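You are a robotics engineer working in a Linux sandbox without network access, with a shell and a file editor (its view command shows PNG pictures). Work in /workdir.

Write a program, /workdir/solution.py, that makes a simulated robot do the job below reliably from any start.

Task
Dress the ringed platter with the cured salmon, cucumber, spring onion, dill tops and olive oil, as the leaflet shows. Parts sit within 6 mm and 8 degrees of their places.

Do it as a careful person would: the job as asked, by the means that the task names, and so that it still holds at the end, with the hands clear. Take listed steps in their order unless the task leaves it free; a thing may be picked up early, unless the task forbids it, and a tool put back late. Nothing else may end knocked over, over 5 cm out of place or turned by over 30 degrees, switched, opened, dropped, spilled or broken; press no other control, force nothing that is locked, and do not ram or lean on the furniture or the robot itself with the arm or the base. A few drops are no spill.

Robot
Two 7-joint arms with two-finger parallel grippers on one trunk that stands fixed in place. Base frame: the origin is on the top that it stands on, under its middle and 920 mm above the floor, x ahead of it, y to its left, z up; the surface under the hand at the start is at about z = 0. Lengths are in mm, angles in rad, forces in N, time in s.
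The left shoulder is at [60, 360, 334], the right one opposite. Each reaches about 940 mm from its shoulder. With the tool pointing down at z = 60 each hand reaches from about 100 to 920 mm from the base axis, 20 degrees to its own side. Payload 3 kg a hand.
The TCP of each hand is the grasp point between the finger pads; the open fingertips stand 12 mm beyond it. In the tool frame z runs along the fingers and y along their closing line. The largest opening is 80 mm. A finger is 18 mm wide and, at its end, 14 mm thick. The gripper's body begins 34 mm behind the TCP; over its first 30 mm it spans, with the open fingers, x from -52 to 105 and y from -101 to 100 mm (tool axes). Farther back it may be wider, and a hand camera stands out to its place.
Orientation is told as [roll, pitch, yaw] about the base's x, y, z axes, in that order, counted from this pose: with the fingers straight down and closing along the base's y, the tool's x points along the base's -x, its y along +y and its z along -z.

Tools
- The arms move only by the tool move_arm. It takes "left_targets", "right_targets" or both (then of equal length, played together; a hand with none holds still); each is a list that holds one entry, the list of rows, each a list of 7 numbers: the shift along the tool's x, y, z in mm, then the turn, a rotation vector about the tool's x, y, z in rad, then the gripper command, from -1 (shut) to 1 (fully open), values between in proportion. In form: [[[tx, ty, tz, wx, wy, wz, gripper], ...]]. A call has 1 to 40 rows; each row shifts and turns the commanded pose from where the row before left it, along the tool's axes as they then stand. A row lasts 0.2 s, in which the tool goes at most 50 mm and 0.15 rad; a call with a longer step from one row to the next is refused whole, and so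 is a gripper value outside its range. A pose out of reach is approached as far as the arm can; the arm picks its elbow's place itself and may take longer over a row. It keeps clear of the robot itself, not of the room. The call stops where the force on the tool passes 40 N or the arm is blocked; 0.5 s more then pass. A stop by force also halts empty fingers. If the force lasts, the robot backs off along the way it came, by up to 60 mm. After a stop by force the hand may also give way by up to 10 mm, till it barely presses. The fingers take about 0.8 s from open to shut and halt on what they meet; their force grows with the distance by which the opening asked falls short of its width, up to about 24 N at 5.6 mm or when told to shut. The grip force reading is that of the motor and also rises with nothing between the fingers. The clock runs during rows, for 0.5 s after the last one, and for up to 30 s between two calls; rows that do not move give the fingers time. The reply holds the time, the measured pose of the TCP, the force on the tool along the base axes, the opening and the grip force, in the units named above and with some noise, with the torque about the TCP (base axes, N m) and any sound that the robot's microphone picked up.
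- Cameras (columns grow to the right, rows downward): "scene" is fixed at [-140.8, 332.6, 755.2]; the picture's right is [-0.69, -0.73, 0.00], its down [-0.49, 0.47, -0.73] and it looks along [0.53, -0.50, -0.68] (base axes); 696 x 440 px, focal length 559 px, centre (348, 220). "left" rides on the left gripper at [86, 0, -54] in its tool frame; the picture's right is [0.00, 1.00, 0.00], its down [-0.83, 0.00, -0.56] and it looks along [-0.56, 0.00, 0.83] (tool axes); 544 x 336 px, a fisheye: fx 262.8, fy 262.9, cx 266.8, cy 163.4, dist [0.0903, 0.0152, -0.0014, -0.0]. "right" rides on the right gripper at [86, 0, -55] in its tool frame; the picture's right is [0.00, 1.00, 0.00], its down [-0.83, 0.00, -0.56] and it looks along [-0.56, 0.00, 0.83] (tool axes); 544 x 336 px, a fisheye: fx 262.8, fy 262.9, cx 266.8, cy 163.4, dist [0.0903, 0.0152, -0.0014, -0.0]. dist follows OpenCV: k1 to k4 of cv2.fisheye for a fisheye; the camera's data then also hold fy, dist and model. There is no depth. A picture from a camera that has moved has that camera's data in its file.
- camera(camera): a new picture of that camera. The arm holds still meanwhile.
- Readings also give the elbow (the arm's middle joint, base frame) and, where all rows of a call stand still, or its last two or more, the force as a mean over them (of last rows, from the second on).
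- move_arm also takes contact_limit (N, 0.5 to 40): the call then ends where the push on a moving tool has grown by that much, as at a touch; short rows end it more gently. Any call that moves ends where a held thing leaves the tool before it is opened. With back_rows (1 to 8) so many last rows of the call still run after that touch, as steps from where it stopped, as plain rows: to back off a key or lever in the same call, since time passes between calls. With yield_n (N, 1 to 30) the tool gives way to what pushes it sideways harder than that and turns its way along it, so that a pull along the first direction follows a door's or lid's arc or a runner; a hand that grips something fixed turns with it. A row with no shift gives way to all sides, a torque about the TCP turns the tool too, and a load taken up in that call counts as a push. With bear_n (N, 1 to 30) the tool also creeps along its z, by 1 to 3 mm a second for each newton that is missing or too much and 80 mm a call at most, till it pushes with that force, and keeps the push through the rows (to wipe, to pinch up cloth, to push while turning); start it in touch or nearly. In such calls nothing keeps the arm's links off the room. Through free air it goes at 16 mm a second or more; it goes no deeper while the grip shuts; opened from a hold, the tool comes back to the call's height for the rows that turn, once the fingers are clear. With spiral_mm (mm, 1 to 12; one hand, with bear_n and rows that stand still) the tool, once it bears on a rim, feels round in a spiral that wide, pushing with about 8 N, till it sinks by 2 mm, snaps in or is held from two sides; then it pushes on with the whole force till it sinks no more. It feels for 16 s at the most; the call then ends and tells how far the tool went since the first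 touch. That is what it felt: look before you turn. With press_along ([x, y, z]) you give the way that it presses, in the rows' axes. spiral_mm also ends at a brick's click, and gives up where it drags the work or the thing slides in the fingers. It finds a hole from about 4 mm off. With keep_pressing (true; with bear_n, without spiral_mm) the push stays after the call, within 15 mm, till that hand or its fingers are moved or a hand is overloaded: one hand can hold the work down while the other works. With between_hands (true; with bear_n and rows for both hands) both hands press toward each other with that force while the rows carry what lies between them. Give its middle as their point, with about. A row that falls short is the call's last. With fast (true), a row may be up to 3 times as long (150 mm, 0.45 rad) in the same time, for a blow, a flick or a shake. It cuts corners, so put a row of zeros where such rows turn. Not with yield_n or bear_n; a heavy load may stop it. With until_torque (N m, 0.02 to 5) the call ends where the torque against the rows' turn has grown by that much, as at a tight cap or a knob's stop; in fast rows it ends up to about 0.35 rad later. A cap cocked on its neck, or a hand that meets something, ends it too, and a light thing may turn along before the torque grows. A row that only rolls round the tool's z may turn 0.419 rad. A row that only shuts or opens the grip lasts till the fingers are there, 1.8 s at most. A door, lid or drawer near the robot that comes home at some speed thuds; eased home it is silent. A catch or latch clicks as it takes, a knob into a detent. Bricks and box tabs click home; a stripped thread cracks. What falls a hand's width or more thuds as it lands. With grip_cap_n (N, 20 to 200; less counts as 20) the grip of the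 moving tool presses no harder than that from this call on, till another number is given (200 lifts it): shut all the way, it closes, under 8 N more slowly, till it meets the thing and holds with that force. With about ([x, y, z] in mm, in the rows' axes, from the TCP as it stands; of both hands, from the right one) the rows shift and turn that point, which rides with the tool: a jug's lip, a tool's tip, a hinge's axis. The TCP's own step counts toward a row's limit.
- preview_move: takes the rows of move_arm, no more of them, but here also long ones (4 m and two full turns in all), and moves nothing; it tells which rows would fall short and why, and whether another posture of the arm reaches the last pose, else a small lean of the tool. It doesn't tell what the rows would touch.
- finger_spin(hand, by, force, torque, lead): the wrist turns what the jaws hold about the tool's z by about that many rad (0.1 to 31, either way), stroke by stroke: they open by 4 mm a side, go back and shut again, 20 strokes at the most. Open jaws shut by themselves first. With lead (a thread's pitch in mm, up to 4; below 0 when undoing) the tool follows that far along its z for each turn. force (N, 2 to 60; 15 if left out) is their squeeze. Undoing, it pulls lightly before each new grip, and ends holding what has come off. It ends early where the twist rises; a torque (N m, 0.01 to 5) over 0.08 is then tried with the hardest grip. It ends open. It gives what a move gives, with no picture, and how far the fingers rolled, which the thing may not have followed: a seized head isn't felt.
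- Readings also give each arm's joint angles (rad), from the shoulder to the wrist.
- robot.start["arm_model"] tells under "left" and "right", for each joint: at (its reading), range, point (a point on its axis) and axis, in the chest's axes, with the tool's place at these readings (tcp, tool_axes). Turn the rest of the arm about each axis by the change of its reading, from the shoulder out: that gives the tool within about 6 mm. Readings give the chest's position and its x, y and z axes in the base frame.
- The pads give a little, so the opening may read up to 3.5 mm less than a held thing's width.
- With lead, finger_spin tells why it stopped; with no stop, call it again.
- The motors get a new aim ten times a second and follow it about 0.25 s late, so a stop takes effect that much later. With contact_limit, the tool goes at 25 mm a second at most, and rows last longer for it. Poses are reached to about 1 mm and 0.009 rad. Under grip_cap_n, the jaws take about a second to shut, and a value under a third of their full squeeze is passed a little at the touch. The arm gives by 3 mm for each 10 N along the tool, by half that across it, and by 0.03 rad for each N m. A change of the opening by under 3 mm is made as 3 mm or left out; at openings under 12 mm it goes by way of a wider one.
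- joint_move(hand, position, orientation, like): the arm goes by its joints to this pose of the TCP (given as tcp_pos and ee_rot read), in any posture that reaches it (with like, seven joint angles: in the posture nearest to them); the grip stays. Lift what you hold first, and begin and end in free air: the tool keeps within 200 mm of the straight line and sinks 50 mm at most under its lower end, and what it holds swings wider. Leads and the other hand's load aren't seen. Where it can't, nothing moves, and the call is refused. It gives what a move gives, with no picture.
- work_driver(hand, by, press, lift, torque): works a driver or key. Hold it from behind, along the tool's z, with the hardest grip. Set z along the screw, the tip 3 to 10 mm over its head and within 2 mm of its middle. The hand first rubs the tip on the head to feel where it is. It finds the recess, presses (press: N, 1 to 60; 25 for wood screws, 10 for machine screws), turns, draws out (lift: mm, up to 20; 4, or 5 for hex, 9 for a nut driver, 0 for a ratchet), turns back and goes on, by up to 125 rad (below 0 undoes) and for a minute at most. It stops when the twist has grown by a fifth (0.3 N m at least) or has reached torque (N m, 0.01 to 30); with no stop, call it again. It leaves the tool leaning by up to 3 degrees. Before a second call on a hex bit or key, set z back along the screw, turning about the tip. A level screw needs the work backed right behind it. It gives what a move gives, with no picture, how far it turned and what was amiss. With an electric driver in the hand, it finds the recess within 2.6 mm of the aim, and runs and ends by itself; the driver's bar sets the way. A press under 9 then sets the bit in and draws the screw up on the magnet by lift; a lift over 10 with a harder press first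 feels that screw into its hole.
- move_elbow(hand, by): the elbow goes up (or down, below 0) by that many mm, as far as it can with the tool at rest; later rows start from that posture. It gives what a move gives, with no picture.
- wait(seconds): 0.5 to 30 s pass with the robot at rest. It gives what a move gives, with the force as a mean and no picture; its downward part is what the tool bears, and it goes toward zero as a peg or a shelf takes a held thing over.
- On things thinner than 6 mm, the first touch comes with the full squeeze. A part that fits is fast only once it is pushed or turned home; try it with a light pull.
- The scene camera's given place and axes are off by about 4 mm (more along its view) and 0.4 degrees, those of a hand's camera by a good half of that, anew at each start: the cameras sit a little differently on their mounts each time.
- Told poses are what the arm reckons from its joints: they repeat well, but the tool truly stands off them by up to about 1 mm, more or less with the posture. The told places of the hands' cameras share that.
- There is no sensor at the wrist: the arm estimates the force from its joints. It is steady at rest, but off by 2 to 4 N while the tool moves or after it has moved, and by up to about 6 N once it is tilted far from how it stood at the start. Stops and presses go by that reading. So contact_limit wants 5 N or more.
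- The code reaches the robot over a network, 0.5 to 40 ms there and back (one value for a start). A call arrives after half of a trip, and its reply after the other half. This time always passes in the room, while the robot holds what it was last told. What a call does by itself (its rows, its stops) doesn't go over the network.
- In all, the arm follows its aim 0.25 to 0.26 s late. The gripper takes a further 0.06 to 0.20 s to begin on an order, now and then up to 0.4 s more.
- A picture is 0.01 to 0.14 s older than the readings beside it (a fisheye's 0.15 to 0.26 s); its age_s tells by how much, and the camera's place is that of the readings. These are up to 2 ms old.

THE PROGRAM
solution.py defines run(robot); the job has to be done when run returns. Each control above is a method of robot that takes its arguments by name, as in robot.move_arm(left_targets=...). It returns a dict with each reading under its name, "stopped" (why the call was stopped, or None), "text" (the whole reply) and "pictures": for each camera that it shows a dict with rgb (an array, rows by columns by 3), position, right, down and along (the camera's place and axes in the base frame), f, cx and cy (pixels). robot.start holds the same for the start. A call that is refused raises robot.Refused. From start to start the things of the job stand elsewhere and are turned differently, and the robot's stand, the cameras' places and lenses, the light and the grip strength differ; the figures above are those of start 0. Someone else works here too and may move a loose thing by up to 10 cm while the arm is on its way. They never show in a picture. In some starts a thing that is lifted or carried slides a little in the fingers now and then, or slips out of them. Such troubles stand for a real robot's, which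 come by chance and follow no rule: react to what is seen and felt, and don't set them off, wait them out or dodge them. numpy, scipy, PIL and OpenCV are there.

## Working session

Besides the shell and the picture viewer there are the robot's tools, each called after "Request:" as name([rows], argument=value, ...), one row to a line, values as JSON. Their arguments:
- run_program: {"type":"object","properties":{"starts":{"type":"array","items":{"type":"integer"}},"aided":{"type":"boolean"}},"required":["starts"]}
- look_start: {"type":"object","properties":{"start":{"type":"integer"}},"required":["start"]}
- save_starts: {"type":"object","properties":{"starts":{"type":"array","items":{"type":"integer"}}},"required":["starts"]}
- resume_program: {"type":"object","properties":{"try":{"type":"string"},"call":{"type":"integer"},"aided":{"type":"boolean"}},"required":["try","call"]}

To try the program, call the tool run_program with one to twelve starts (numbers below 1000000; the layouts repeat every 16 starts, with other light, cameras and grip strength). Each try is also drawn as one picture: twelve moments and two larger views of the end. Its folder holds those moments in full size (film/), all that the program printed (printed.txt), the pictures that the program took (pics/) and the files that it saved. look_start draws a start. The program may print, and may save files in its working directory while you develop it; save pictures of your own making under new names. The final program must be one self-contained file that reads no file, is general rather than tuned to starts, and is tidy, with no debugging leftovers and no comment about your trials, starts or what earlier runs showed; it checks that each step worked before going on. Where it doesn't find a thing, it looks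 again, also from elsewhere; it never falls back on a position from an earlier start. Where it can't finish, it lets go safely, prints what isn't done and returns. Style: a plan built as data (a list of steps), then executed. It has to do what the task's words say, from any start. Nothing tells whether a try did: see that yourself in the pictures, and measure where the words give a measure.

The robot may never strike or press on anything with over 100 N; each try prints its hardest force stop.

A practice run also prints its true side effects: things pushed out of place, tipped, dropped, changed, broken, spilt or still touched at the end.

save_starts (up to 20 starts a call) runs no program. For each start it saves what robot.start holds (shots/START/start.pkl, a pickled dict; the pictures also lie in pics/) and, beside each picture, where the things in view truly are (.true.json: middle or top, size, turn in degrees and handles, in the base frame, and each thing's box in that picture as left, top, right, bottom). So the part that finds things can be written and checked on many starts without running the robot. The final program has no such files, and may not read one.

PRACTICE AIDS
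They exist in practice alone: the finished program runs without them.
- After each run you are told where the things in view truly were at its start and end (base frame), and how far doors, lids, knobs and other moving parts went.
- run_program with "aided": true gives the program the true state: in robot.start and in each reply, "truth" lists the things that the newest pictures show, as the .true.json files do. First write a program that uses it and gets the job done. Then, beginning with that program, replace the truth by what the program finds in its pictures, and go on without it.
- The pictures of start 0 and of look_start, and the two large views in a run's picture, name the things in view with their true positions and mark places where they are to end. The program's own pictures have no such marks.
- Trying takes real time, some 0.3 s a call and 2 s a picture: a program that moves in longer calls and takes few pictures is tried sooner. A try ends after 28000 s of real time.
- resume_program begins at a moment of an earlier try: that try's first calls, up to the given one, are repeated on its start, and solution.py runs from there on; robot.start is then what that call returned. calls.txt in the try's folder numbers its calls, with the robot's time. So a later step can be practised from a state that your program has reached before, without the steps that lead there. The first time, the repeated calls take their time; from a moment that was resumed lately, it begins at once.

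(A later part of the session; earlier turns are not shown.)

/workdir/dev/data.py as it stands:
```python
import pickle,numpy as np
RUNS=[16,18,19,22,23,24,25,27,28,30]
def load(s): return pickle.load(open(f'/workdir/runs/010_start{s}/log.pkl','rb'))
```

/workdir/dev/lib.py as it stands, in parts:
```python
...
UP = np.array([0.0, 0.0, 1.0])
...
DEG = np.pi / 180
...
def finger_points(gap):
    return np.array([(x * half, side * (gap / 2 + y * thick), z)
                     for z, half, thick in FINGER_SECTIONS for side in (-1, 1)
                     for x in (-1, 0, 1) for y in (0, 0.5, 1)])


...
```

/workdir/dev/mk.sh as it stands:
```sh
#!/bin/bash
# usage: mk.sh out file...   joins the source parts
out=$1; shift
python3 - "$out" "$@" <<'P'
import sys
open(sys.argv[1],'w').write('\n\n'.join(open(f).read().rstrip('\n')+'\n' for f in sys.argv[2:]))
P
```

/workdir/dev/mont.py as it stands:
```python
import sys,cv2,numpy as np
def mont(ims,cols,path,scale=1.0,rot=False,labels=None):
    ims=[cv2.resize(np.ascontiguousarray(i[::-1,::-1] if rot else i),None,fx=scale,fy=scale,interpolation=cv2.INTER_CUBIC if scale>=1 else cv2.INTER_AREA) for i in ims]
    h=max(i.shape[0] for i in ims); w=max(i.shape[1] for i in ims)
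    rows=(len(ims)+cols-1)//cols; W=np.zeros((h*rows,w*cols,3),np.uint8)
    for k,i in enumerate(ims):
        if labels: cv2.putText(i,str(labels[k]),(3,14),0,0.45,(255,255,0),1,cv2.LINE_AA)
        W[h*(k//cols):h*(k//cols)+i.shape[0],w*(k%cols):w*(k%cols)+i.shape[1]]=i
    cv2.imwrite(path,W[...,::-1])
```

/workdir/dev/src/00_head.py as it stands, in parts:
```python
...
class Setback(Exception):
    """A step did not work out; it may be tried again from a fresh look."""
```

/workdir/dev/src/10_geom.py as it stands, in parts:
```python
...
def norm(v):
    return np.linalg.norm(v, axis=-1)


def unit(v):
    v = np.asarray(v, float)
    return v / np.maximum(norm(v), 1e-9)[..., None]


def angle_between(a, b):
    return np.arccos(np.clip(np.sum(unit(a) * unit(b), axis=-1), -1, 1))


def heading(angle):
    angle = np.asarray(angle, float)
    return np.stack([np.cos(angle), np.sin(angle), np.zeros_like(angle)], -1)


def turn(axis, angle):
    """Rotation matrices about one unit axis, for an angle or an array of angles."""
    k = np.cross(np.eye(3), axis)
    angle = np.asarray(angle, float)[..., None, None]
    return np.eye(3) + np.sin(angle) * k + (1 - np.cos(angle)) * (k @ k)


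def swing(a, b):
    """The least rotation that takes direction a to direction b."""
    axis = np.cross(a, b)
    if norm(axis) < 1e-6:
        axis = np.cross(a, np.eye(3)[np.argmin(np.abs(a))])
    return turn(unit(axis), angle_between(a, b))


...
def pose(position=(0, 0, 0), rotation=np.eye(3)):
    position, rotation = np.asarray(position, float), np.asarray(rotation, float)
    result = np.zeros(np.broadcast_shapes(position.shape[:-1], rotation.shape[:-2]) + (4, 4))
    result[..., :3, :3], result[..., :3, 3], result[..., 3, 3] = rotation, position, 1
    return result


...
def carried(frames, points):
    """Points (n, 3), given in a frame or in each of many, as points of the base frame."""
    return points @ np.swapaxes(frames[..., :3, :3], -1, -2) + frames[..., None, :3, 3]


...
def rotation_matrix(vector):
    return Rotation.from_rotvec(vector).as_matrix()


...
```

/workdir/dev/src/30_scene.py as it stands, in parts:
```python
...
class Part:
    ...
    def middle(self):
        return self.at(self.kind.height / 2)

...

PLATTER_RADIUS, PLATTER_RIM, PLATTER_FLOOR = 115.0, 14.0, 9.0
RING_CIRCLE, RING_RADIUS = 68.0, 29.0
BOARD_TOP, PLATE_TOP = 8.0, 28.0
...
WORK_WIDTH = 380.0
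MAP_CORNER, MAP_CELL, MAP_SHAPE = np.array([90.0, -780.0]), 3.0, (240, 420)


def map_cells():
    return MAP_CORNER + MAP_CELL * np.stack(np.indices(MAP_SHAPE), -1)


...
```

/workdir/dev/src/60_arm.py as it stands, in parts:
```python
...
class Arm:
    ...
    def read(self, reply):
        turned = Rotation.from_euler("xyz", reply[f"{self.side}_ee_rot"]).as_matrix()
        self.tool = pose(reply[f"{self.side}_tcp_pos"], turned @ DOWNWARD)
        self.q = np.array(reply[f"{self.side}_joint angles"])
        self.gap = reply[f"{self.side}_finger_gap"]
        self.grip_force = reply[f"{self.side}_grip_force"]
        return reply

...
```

View /workdir/v/a.png

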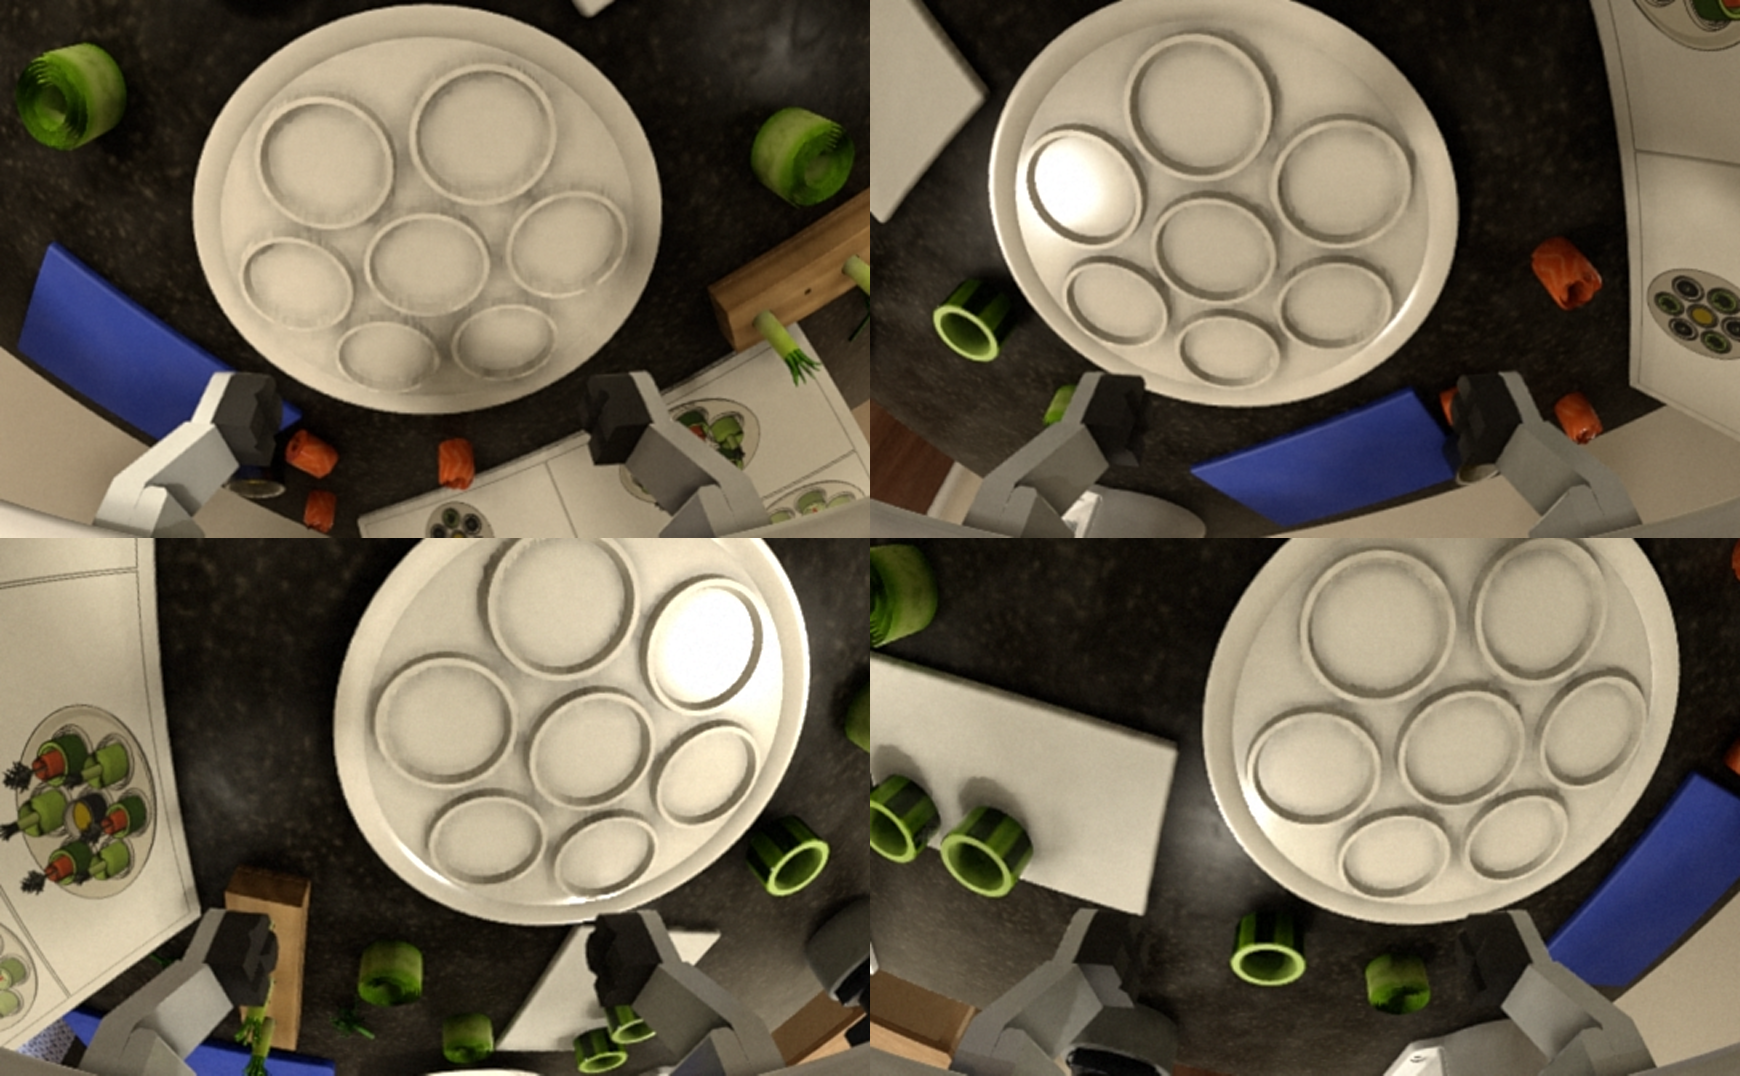

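```bash
cd /workdir/dev && cat > src/40_view.py <<'E'
# ---------------------------------------------------------------- pictures


class Lens:
    """A hand camera: its fisheye, its white, and how it sits against where it is said to sit."""

    def __init__(self, picture):
        self.focal = np.array([picture["f"], picture["fy"]])
        self.centre = np.array([picture["cx"], picture["cy"]])
        self.terms = [*picture["dist"][::-1], 1.0]
        self.correction = np.eye(4)
        self.white = None

    def project(self, points):
        across = np.maximum(np.hypot(points[..., 0], points[..., 1]), 1e-9)
        angle = np.minimum(np.arctan2(across, points[..., 2]), 1.8)
        bent = angle * np.polyval(self.terms, angle * angle)
        return points[..., :2] * (bent / across)[..., None] * self.focal + self.centre


def camera_pose(picture):
    axes = np.array([picture["right"], picture["down"], picture["along"]]).T
    return pose(picture["position"], Rotation.from_matrix(axes).as_matrix())


def sample(image, spots):
    """The image's values at pixel places (..., 2)."""
    if image.ndim == 3:
        return np.stack([sample(image[..., k], spots) for k in range(3)], -1)
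    return ndimage.map_coordinates(image, [spots[..., 1], spots[..., 0]], np.float32, order=1,
                                   mode="nearest")


def ramp(value, low, high):
    return np.clip((value - low) / (high - low), 0, 1)


class View:
    """One picture of a hand camera, with the places where the robot itself is in the way."""

    def __init__(self, picture, lens, tool, gap, bodies):
        self.rgb, self.lens = np.asarray(picture["rgb"]), lens
        self.told = camera_pose(picture)
        self.masks = {}
        self.clear_depth = np.full(self.rgb.shape[:2], 5000, np.float32)
        hand = [finger_points(gap)[side * finger_points(gap + 1)[:, 1] > 0] for side in (-1, 1)]
        hand += [np.array([(x, y + d, z) for x in (-20, 24) for d in (0, 20) for z in (-34, -50)])
                 for y in range(-100, 100, 20)]
        for ball in sorted(bodies, key=lambda ball: -norm(ball[:3] - self.eye)):
            sight = ball[:3] - self.eye
            if angle_between(sight, self.told[:3, 2]) < 1.3:
                self.cover(carried(pose(ball[:3], swing(UP, sight)), circle(ball[3], 0, 16)),
                           norm(sight))
        for points in hand:
            self.cover(carried(tool, points), 0, margin=9)
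        self.clear_depth[[0, 1, -2, -1]] = self.clear_depth[:, [0, 1, -2, -1]] = 0

    def cover(self, points, depth, margin=0):
        hull = cv2.convexHull(self.project(points).round().astype(np.int32))
        cv2.fillConvexPoly(self.clear_depth, hull, float(depth))
        cv2.polylines(self.clear_depth, [hull], True, float(depth), 2 * margin + 1)

    @property
    def frame(self):
        return self.told @ self.lens.correction

    @property
    def eye(self):
        return self.frame[:3, 3]

    def project(self, points):
        frame = self.frame
        return self.lens.project((points - frame[:3, 3]) @ frame[:3, :3])

    def shows(self, points, spots=None):
        """Whether each point is in the picture and not behind the robot."""
        spots = self.project(points) if spots is None else spots
        index = np.clip(spots.round().astype(int), 0, np.array(self.rgb.shape[1::-1]) - 1)
        return self.clear_depth[index[..., 1], index[..., 0]] > norm(points - self.eye)

    def pixel_size(self, point):
        return norm(point - self.eye) / self.lens.focal[0]

    def mask(self, colour):
        """How surely each pixel has the colour, from 0 to 1."""
        if colour not in self.masks:
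            smooth = cv2.GaussianBlur(self.rgb.astype(np.float32), (0, 0), 0.8)
            r, g, b = np.moveaxis(smooth * (100 / self.lens.white), -1, 0)
            self.masks[colour] = COLOURS[colour](r, g, b).astype(np.float32)
        return self.masks[colour]


def consensus(views, points, image_of, prior=0.0):
    """The mean, over the views that show each point, of an image made from each view."""
    total, weight = np.zeros(points.shape[:-1]), np.full(points.shape[:-1], prior + 1e-6)
    for view in views:
        spots = view.project(points)
        shown = view.shows(points, spots)
        total += shown * sample(image_of(view), spots)
        weight += shown
    return total / weight


def coloured(views, points, colour):
    return consensus(views, points, lambda view: view.mask(colour))
E
python3 - <<'E'
s=open('/workdir/dev/src/10_geom.py').read()
s=s.replace('''def turn(axis''','''def circle(radius, height, count):
    return radius * heading(np.arange(count) * 2 * np.pi / count) + height * UP


def turn(axis''')
open('/workdir/dev/src/10_geom.py','w').write(s)
E
cat > src/50_counter.py <<'E'
# ---------------------------------------------------------------- mapping the counter


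def brightness(view):
    return view.rgb.min(-1)


def ring_pattern(views, middle):
    """How clearly six rings stand round `middle`, and the bearing of the foremost one."""
    bearings = np.arange(-30, 30, 0.5) * DEG
    centres = middle + RING_CIRCLE * heading(bearings[:, None] + np.arange(6) * np.pi / 3)
    radii = RING_RADIUS + np.array([-3.0, 0.0, 3.0])[:, None, None]
    points = centres[:, :, None, None] + circle(radii, RING_TOP, 24)
    level = np.log(consensus(views, points, brightness) + 10)
    ridge = np.clip(level[:, :, 1] - level[:, :, ::2].mean(2), -0.1, 0.1).mean((1, 2))
    return ridge.max() - np.median(ridge), bearings[np.argmax(ridge)]


def find_discs(views):
    """The middles of the pale discs that are about as large as the platter, the clearest first."""
    level = consensus(views, map_points(PLATTER_RIM), brightness)
    pale = ramp(level / np.percentile(level, 93), 0.35, 0.6).astype(np.float32)
    radius = norm(np.stack(np.mgrid[-45:46, -45:46], -1)) * MAP_CELL
    inside, around = radius < PLATTER_RADIUS - 2, np.abs(radius - PLATTER_RADIUS - 9) < 7
    score = cv2.filter2D(pale, -1, inside / inside.sum() - around / around.sum())
    peaks = np.argwhere((score == ndimage.maximum_filter(score, 50)) & (score > 0.55))
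    return [map_points(0)[i, j] for i, j in sorted(peaks, key=lambda peak: -score[tuple(peak)])]


def rim_edges(view, middle, radius, reach):
    """Where a pale disc's rim is seen: directions from its middle, pixels and pixel normals."""
    outward = circle(1.0, 0, 120)
    steps = np.linspace(-reach, reach, 61)
    points = middle + PLATTER_RIM * UP + outward[:, None] * (radius + steps)[:, None]
    spots = view.project(points)
    level = sample(brightness(view), spots)
    fall = -ndimage.gaussian_filter1d(level, 2.0, order=1) / np.percentile(level, 75)
    edge = spots[np.arange(len(spots)), fall.argmax(1)]
    good = view.shows(points, spots).all(1) & (level[:, -1] < 0.45 * level[:, 0])
    good &= fall.max(1) > 0.5 * np.percentile(fall.max(1), 75)
    along = unit(np.roll(spots[:, 30], 1, 0) - np.roll(spots[:, 30], -1, 0))
    return outward[good], edge[good], (along[:, ::-1] * [1, -1])[good]


def fit_rim(views, middle, lenses=()):
    """Middle and radius of a pale disc. The `lenses` are calibrated on its rim as well."""
    def residuals(values, edges):
        for k, lens in enumerate(lenses):
            offset = values[3 + 6 * k:9 + 6 * k]
            lens.correction = pose(2.0 * offset[:3], rotation_matrix(0.25 * DEG * offset[3:]))
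        misses = [((view.project([*values[:2], PLATTER_RIM] + values[2] * outward) - edge)
                   * normals).sum(-1) for view, (outward, edge, normals) in zip(views, edges)]
        return np.concatenate(misses + [values[3:]])

    values = np.r_[middle[:2], PLATTER_RADIUS, np.zeros(6 * len(lenses))]
    for reach in (14, 7, 4):
        edges = [rim_edges(view, np.r_[values[:2], 0], values[2], reach) for view in views]
        if sum(len(edge[0]) for edge in edges) < 60:
            raise Setback("the rim of the platter does not show")
        values = least_squares(residuals, values, args=(edges,), loss="soft_l1").x
        fit_rim.last = residuals(values, edges)
    return np.r_[values[:2], 0], values[2]
E
python3 - <<'E'
s=open('/workdir/dev/src/30_scene.py').read()
s=s.replace("RING_CIRCLE, RING_RADIUS = 68.0, 29.0","RING_CIRCLE, RING_RADIUS, RING_TOP = 68.0, 29.0, 12.0")
s=s.replace('''def map_cells():
    return MAP_CORNER + MAP_CELL * np.stack(np.indices(MAP_SHAPE), -1)
''','''def map_points(height):
    cells = MAP_CORNER + MAP_CELL * np.stack(np.indices(MAP_SHAPE), -1)
    return np.dstack([cells, np.full(MAP_SHAPE, float(height))])
''')
s=s.replace("np.array([90.0, -780.0]), 3.0, (240, 420)","np.array([60.0, -780.0]), 3.0, (250, 440)")
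open('/workdir/dev/src/30_scene.py','w').write(s)
E
./mk.sh lib.py src/*.py
cat >> data.py <<'E'
import lib
def views(s):
    L,T=load(s);lens={}
    for e in L:
        lens.setdefault(e['side'],lib.Lens(e['picture']))
        e['v']=lib.View(e['picture'],lens[e['side']],e['tool'],e['gap'],e['bodies'])
    return L,T,lens
E
cat > t3.py <<'E'
from data import *
from lib import *
import time
np.set_printoptions(precision=2,suppress=True,linewidth=160)
for s in RUNS:
    L,T,lens=views(s);t=time.time()
    sv=[e['v'] for e in L if e['tag']=='survey'];cv=[e['v'] for e in L if e['tag']=='cal']
    D=[fit_rim(sv,d) for d in find_discs(sv)]
    sc=[ring_pattern(sv,d[0]) for d in D]
    print(s,[(d[0][:2].round(1).tolist(),round(float(d[1]),1),round(float(r[0]),3)) for d,r in zip(D,sc)])
    m=D[int(np.argmax([r[0] for r in sc]))][0]
    fit_rim(cv+sv,m);r0=fit_rim.last.std()
    m,r=fit_rim(cv+sv,m,list(lens.values()))
    print('   ',m,round(r,2),'rms %.2f -> %.2f'%(r0,fit_rim.last.std()),fit_rim.last[-12:],np.array(ring_pattern(cv,m))/[1,DEG],round(time.time()-t,1))
from mont import mont
ims=[]
for k in (0,3,5,9,14,17,22,25,30):
    v=L[k]['v'];im=v.rgb.copy();im[v.clear_depth<4000,0]=200;ims.append(im)
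mont(ims,3,'../v/a.png',.8)
E
python3 t3.py
```

```text
16 [([349.5, -224.1], 115.8, 0.027), ([299.3, 205.3], 106.6, 0.002)]
    [ 350.33 -219.9     0.  ] 115.21 rms 1.91 -> 0.27 [ 0.56 -0.11  0.9  -0.45  1.39  0.08  1.1   0.75  2.02 -1.12 -0.21  0.53] [0.09 0.  ] 0.7
18 [([347.4, -70.5], 115.7, 0.054), ([298.8, 359.0], 107.5, 0.001)]
    [349.63 -69.61   0.  ] 115.76 rms 1.56 -> 0.31 [ 1.1  -0.1  -1.91 -1.33 -1.    0.06 -1.14 -1.83 -1.19 -1.73 -0.35  0.16] [0.1 0. ] 0.7
19 [([345.7, -121.5], 117.0, 0.005), ([299.7, 318.4], 108.3, 0.001)]
    [ 346.13 -124.82    0.  ] 116.36 rms 1.66 -> 0.32 [-0.75 -0.17  1.54 -0.09 -0.74  0.18  1.42 -0.64  0.01 -0.28  1.59  0.25] [0.09 0.  ] 0.7
22 [([349.1, -320.2], 115.8, 0.06), ([298.9, 107.8], 107.3, 0.001)]
    [ 349.93 -320.35    0.  ] 115.25 rms 0.71 -> 0.29 [-0.27 -0.49  0.86 -0.75 -0.05 -0.41  0.18  0.31  0.28 -0.02  0.14  0.59] [0.09 0.  ] 0.7
23 [([349.1, -120.5], 116.1, 0.009), ([302.0, 310.1], 107.3, 0.002)]
    [ 350.35 -120.05    0.  ] 115.25 rms 1.15 -> 0.30 [-1.32  0.25  2.14 -0.42  1.84 -1.24 -0.15 -0.32 -0.24  0.2   0.18  0.16] [0.09 0.  ] 0.7
24 [([348.6, -171.8], 116.0, 0.017), ([301.6, 255.8], 107.2, 0.001)]
    [ 350.45 -170.09    0.  ] 115.29 rms 1.42 -> 0.43 [-0.39  0.75  0.16 -0.32  1.28 -1.23  0.07 -0.26  2.16 -0.95  0.18 -0.58] [0.09 0.  ] 0.7
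25 [([347.2, -220.1], 114.4, 0.081), ([298.0, 204.8], 106.3, 0.002)]
    [ 349.43 -220.07    0.  ] 114.97 rms 1.40 -> 0.35 [ 0.27  0.18 -2.03 -1.02 -0.21  0.29  0.22 -1.18  0.53 -1.15  0.29  1.45] [0.09 0.  ] 0.7
27 [([350.1, -222.8], 115.0, 0.073), ([299.5, 203.4], 106.6, 0.001)]
    [ 350.63 -220.24    0.  ] 115.71 rms 1.38 -> 0.35 [ 0.1   0.22 -1.5  -0.13  1.03  1.1   1.34 -0.   -2.24 -0.13 -0.86  1.44] [0.09 0.  ] 0.7
28 [([347.5, -116.1], 116.5, 0.016), ([298.9, 316.1], 107.8, 0.002)]
    [ 349.94 -120.13    0.  ] 115.86 rms 1.61 -> 0.32 [-1.09 -0.    0.42 -1.16 -0.82 -0.19  1.39 -0.15 -1.4   0.48 -0.39  0.44] [0.09 0.  ] 0.7
30 [([349.3, -167.0], 116.3, 0.008), ([300.3, 265.4], 107.3, 0.001)]
    [ 349.78 -170.24    0.  ] 115.67 rms 1.56 -> 0.28 [-0.73 -0.7   0.84 -0.84 -0.83 -0.36  2.36  0.25 -3.9  -0.26 -0.01 -0.05] [0.1 0. ] 0.7
```

View /workdir/v/a.png

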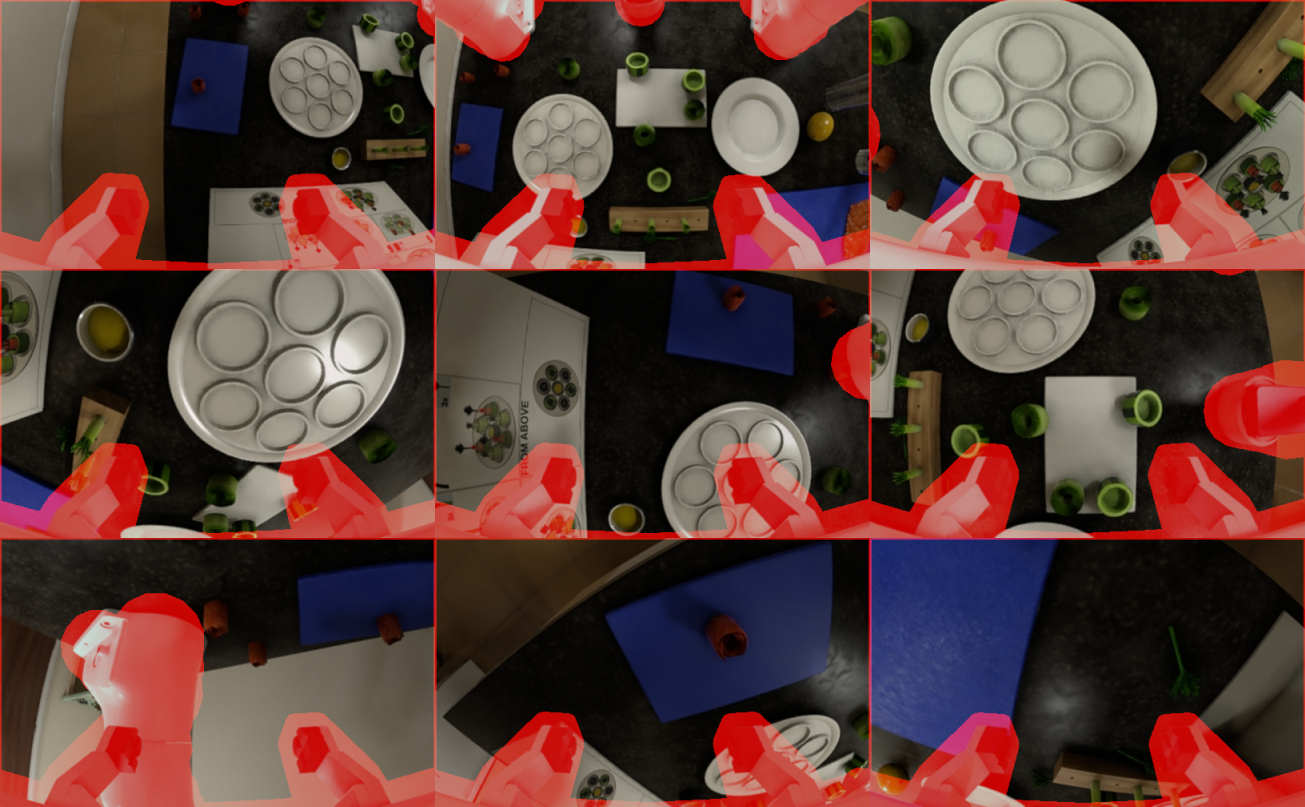

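```bash
cd /workdir/dev && python3 - <<'E'
s=open('src/50_counter.py').read()
s=s.replace("return np.concatenate(misses + [values[3:]])","known = [0.5 * len(lenses) * (values[2] - PLATTER_RADIUS)] * 40\n        return np.concatenate(misses + [known, values[3:]])")
s=s.replace("        fit_rim.last = residuals(values, edges)\n","")
s+='''

def platter_white(views, middle):
    points = middle + circle(np.array([10, 55, 68, 80])[:, None, None], PLATTER_FLOOR, 36)
    colours = [sample(view.rgb, view.project(points))[view.shows(points)] for view in views]
    return np.median(np.vstack(colours), 0)
'''
open('src/50_counter.py','w').write(s)
s=open('src/30_scene.py').read()
s=s.replace("115.0, 14.0, 9.0","115.3, 14.0, 9.0")
open('src/30_scene.py','w').write(s)
E
./mk.sh lib.py src/*.py
cat >> data.py <<'E'
def ready(s):
    L,T,lens=views(s)
    P=np.array([t for t in T if 'platter' in t['name']][0]['centre'])
    V=[e['v'] for e in L if e['tag'] in ('survey','cal')]
    m,r=lib.fit_rim(V,P,list(lens.values()))
    for l in lens.values(): l.white=lib.platter_white([v for v in V if v.lens is l],m)
    return L,T,m
E
cat > t4.py <<'E'
from data import *
from lib import *
import cv2
S={}
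for s in RUNS:
    L,T,m=ready(s)
    on=np.array([t['centre'] for t in T if 'onion' in t['name']]);rc=on.mean(0)*[1,1,0]
    for e in L[4:]:
        v=e['v'];sm=cv2.GaussianBlur(v.rgb.astype(np.float32),(0,0),.8)*100/v.lens.white
        def add(n,p,d=330):
            ok=v.shows(p)&(norm(p-v.eye)<d)&(angle_between(v.eye-p,UP)<.7);S.setdefault(n,[]).append(sample(sm,v.project(p))[ok])
        for t in e['truth']:
            c=np.array(t['centre']);n=t['name']
            if 'cucumber c' in n or 'cucumber r' in n: add(n,c+np.vstack([circle(r,z,8) for r in (8,18) for z in (-8,8)]))
            if 'salmon r' in n: add(n,c+np.vstack([circle(r,z,8) for r in (4,9) for z in (-8,8)]))
            if 'oil d' in n: add(n,c+circle(8,4,16))
            if 'onion b' in n: add(n,c+np.vstack([circle(2,z,4) for z in (0,5,10)]))
            if 'dill t' in n and t['tilt']==78:
                a=heading((t['yaw']-69)*DEG)*.98+UP*.2
                p=c+a*np.linspace(-28,0,12)[:,None]
                q=p[:,None]+np.cross(a,UP)*np.linspace(-6,6,13)[:,None]
                if v.shows(q).all() and norm(c-v.eye)<330 and angle_between(v.eye-c,UP)<.7:
                    x=sample(sm,v.project(q));S.setdefault(n,[]).append(x[np.arange(12),(x[...,1]-x[...,0]).argmax(1)])
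        add('rack',(on[:,None]*[1,1,0]+circle(14,26,6)).reshape(-1,3))
        add('counter',m+circle(126,0,60))
        add('floor',m+np.array([(x,-420,0) for x in range(-100,200,10)]),500)
        add('blue',np.array([(x,m[1]-250,8) for x in range(260,340,4)]))
W=np.zeros((3*420,3*520,3),np.uint8)
for k,(n,x) in enumerate(S.items()):
    x=np.vstack(x);S[n]=x
    print(n[:16].ljust(17),len(x),'g',np.percentile(x[:,1],[2,10,50,90]).round(1),'r/g',np.percentile(x[:,0]/(x[:,1]+.3),[3,10,50,90,97]).round(2),'b/g',np.percentile(x[:,2]/(x[:,1]+.3),[3,10,50,90,97]).round(2))
x=S['counter'];print('counter g-r',np.percentile(x[:,1]-x[:,0],[3,10,50,90,97]).round(2),'g-b',np.percentile(x[:,1]-x[:,2],[3,10,50,90,97]).round(2))
E
python3 t4.py
```

```text
cucumber cup      5705 g [  7.7  19.6  55.1 100.4] r/g [0.56 0.67 0.8  0.85 0.88] b/g [0.05 0.14 0.4  0.63 0.77]
salmon roll       4202 g [ 0.5  2.  14.  37.8] r/g [2.01 2.2  3.18 6.49 9.56] b/g [0.06 0.14 0.3  0.48 0.65]
cucumber ribbon   6851 g [ 2.7  6.9 25.  52.5] r/g [0.39 0.47 0.64 0.83 0.88] b/g [0.01 0.03 0.11 0.33 0.51]
spring onion bru  2640 g [11.1 25.8 47.8 75.5] r/g [0.55 0.61 0.84 0.91 0.93] b/g [0.03 0.06 0.17 0.3  0.36]
dill top          2328 g [20.  26.5 39.3 51.2] r/g [0.37 0.41 0.49 0.56 0.59] b/g [0.15 0.18 0.26 0.37 0.42]
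rack              1500 g [24.3 39.3 53.5 67.2] r/g [0.69 0.92 1.24 1.32 1.35] b/g [0.12 0.33 0.64 0.73 0.77]
counter           4414 g [ 2.1  3.2  7.2 16.4] r/g [0.97 1.01 1.1  1.21 1.26] b/g [0.51 0.59 0.73 0.89 0.99]
floor             394 g [20.  29.6 41.1 55.3] r/g [1.2  1.22 1.27 1.34 1.43] b/g [0.46 0.56 0.65 0.7  0.71]
blue              586 g [ 4.3 12.6 23.7 31.4] r/g [0.7  0.72 0.77 2.61 4.22] b/g [0.33 1.02 2.58 2.87 3.06]
olive oil dish    102 g [44.5 48.4 56.9 62.1] r/g [1.12 1.12 1.14 1.17 1.17] b/g [0.02 0.02 0.03 0.08 0.11]
counter g-r [-2.03 -1.73 -1.1  -0.39  0.04] g-b [-0.15  0.62  1.63  2.83  3.47]
```

```bash
cd /workdir/dev && python3 - <<'E'
s=open('src/40_view.py').read()
s=s.replace('''class View:''','''def between(value, low, high, soft):
    return ramp(np.minimum(value - low, high - value), -soft, soft)


# Tests on red, green and blue, which are scaled so that the platter has 100 of each.
COLOURS = {
    "green": lambda r, g, b: ramp((1.15 * g - r - 0.15 * b) / (g + 5), 0.03, 0.12) * (b < g),
    "red": lambda r, g, b: ramp((r - 1.55 * g) / (r + 5), 0.02, 0.16),
    "yellow": lambda r, g, b: between(r / (g + 0.5), 1.0, 1.3, 0.04)
    * ramp((b + 3) / (g + 0.5), 0.42, 0.28),
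    "wood": lambda r, g, b: between(r / (g + 0.5), 1.14, 1.5, 0.04)
    * between(b / (g + 0.5), 0.35, 0.9, 0.05) * ramp(g, 16, 26),
    "pale": lambda r, g, b: between(b / (r + 0.5), 0.75, 1.35, 0.06) * ramp(g, 25, 40),
    "blue": lambda r, g, b: ramp(b / (g + 3), 1.2, 1.6),
    "dark": lambda r, g, b: ramp(np.maximum(r, b), 32, 22),
}


class View:''')
open('src/40_view.py','w').write(s)
E
./mk.sh lib.py src/*.py
cat >> data.py <<'E'
import cv2
def crop(v,c,half=32,n=200,gamma=.7):
    "upright virtual picture centred on c"
    d=lib.unit(c-v.eye);r=lib.unit(np.cross(d,lib.UP));u=np.cross(d,r)
    a,b=np.meshgrid(np.linspace(-half,half,n),np.linspace(-half,half,n))
    uv=v.project(c+a[...,None]*r+b[...,None]*u).astype(np.float32)
    im=cv2.remap(v.rgb,uv[...,0],uv[...,1],cv2.INTER_CUBIC)
    im=(255*np.clip(im/v.lens.white*.8,0,1)**gamma).astype(np.uint8)
    def to(p):
        q=p-v.eye;q=q*(np.linalg.norm(c-v.eye)/(q@d))[...,None]
        return np.stack([q@r,q@u],-1)/(2*half)*(n-1)+(n-1)/2
    return im,to
E
cat > t5.py <<'E'
from data import *
from lib import *
from mont import mont
ims=[];lab=[];oil=[]
for s in RUNS:
    L,T,m=ready(s)
    for k,e in enumerate(L):
        t=e['tag']
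        if isinstance(t,dict) and 'salmon' in t['name'] and t['tilt']>50:
            ims.append(crop(e['v'],np.array(t['centre']),26,230)[0]);lab.append(f'{s} {k}')
    O=[t for t in T if 'oil' in t['name']]
    if O:
        c=np.array(O[0]['centre']);print(s,O[0])
        V=sorted([e['v'] for e in L if e['v'].shows(c+circle(25,0,8)).all()],key=lambda v:norm(v.eye-c))
        oil+=[crop(v,c,32,230)[0] for v in V[:2]]
mont(ims+oil[:14],7,'../v/a.png',1,labels=lab+['']*14)
E
python3 t5.py
```

```text
25 {'name': 'olive oil dish', 'centre': [194.0, -524.0, 18.0], 'size': [49.0, 49.0, 27.0], 'yaw': 37.0, 'tilt': 12, 'foot_top_z': [-2.0, 37.0]}
30 {'name': 'olive oil dish', 'centre': [512.0, -130.0, 14.0], 'size': [49.0, 49.0, 27.0], 'yaw': 172.0, 'tilt': 0, 'foot_top_z': [0.0, 27.0]}
```

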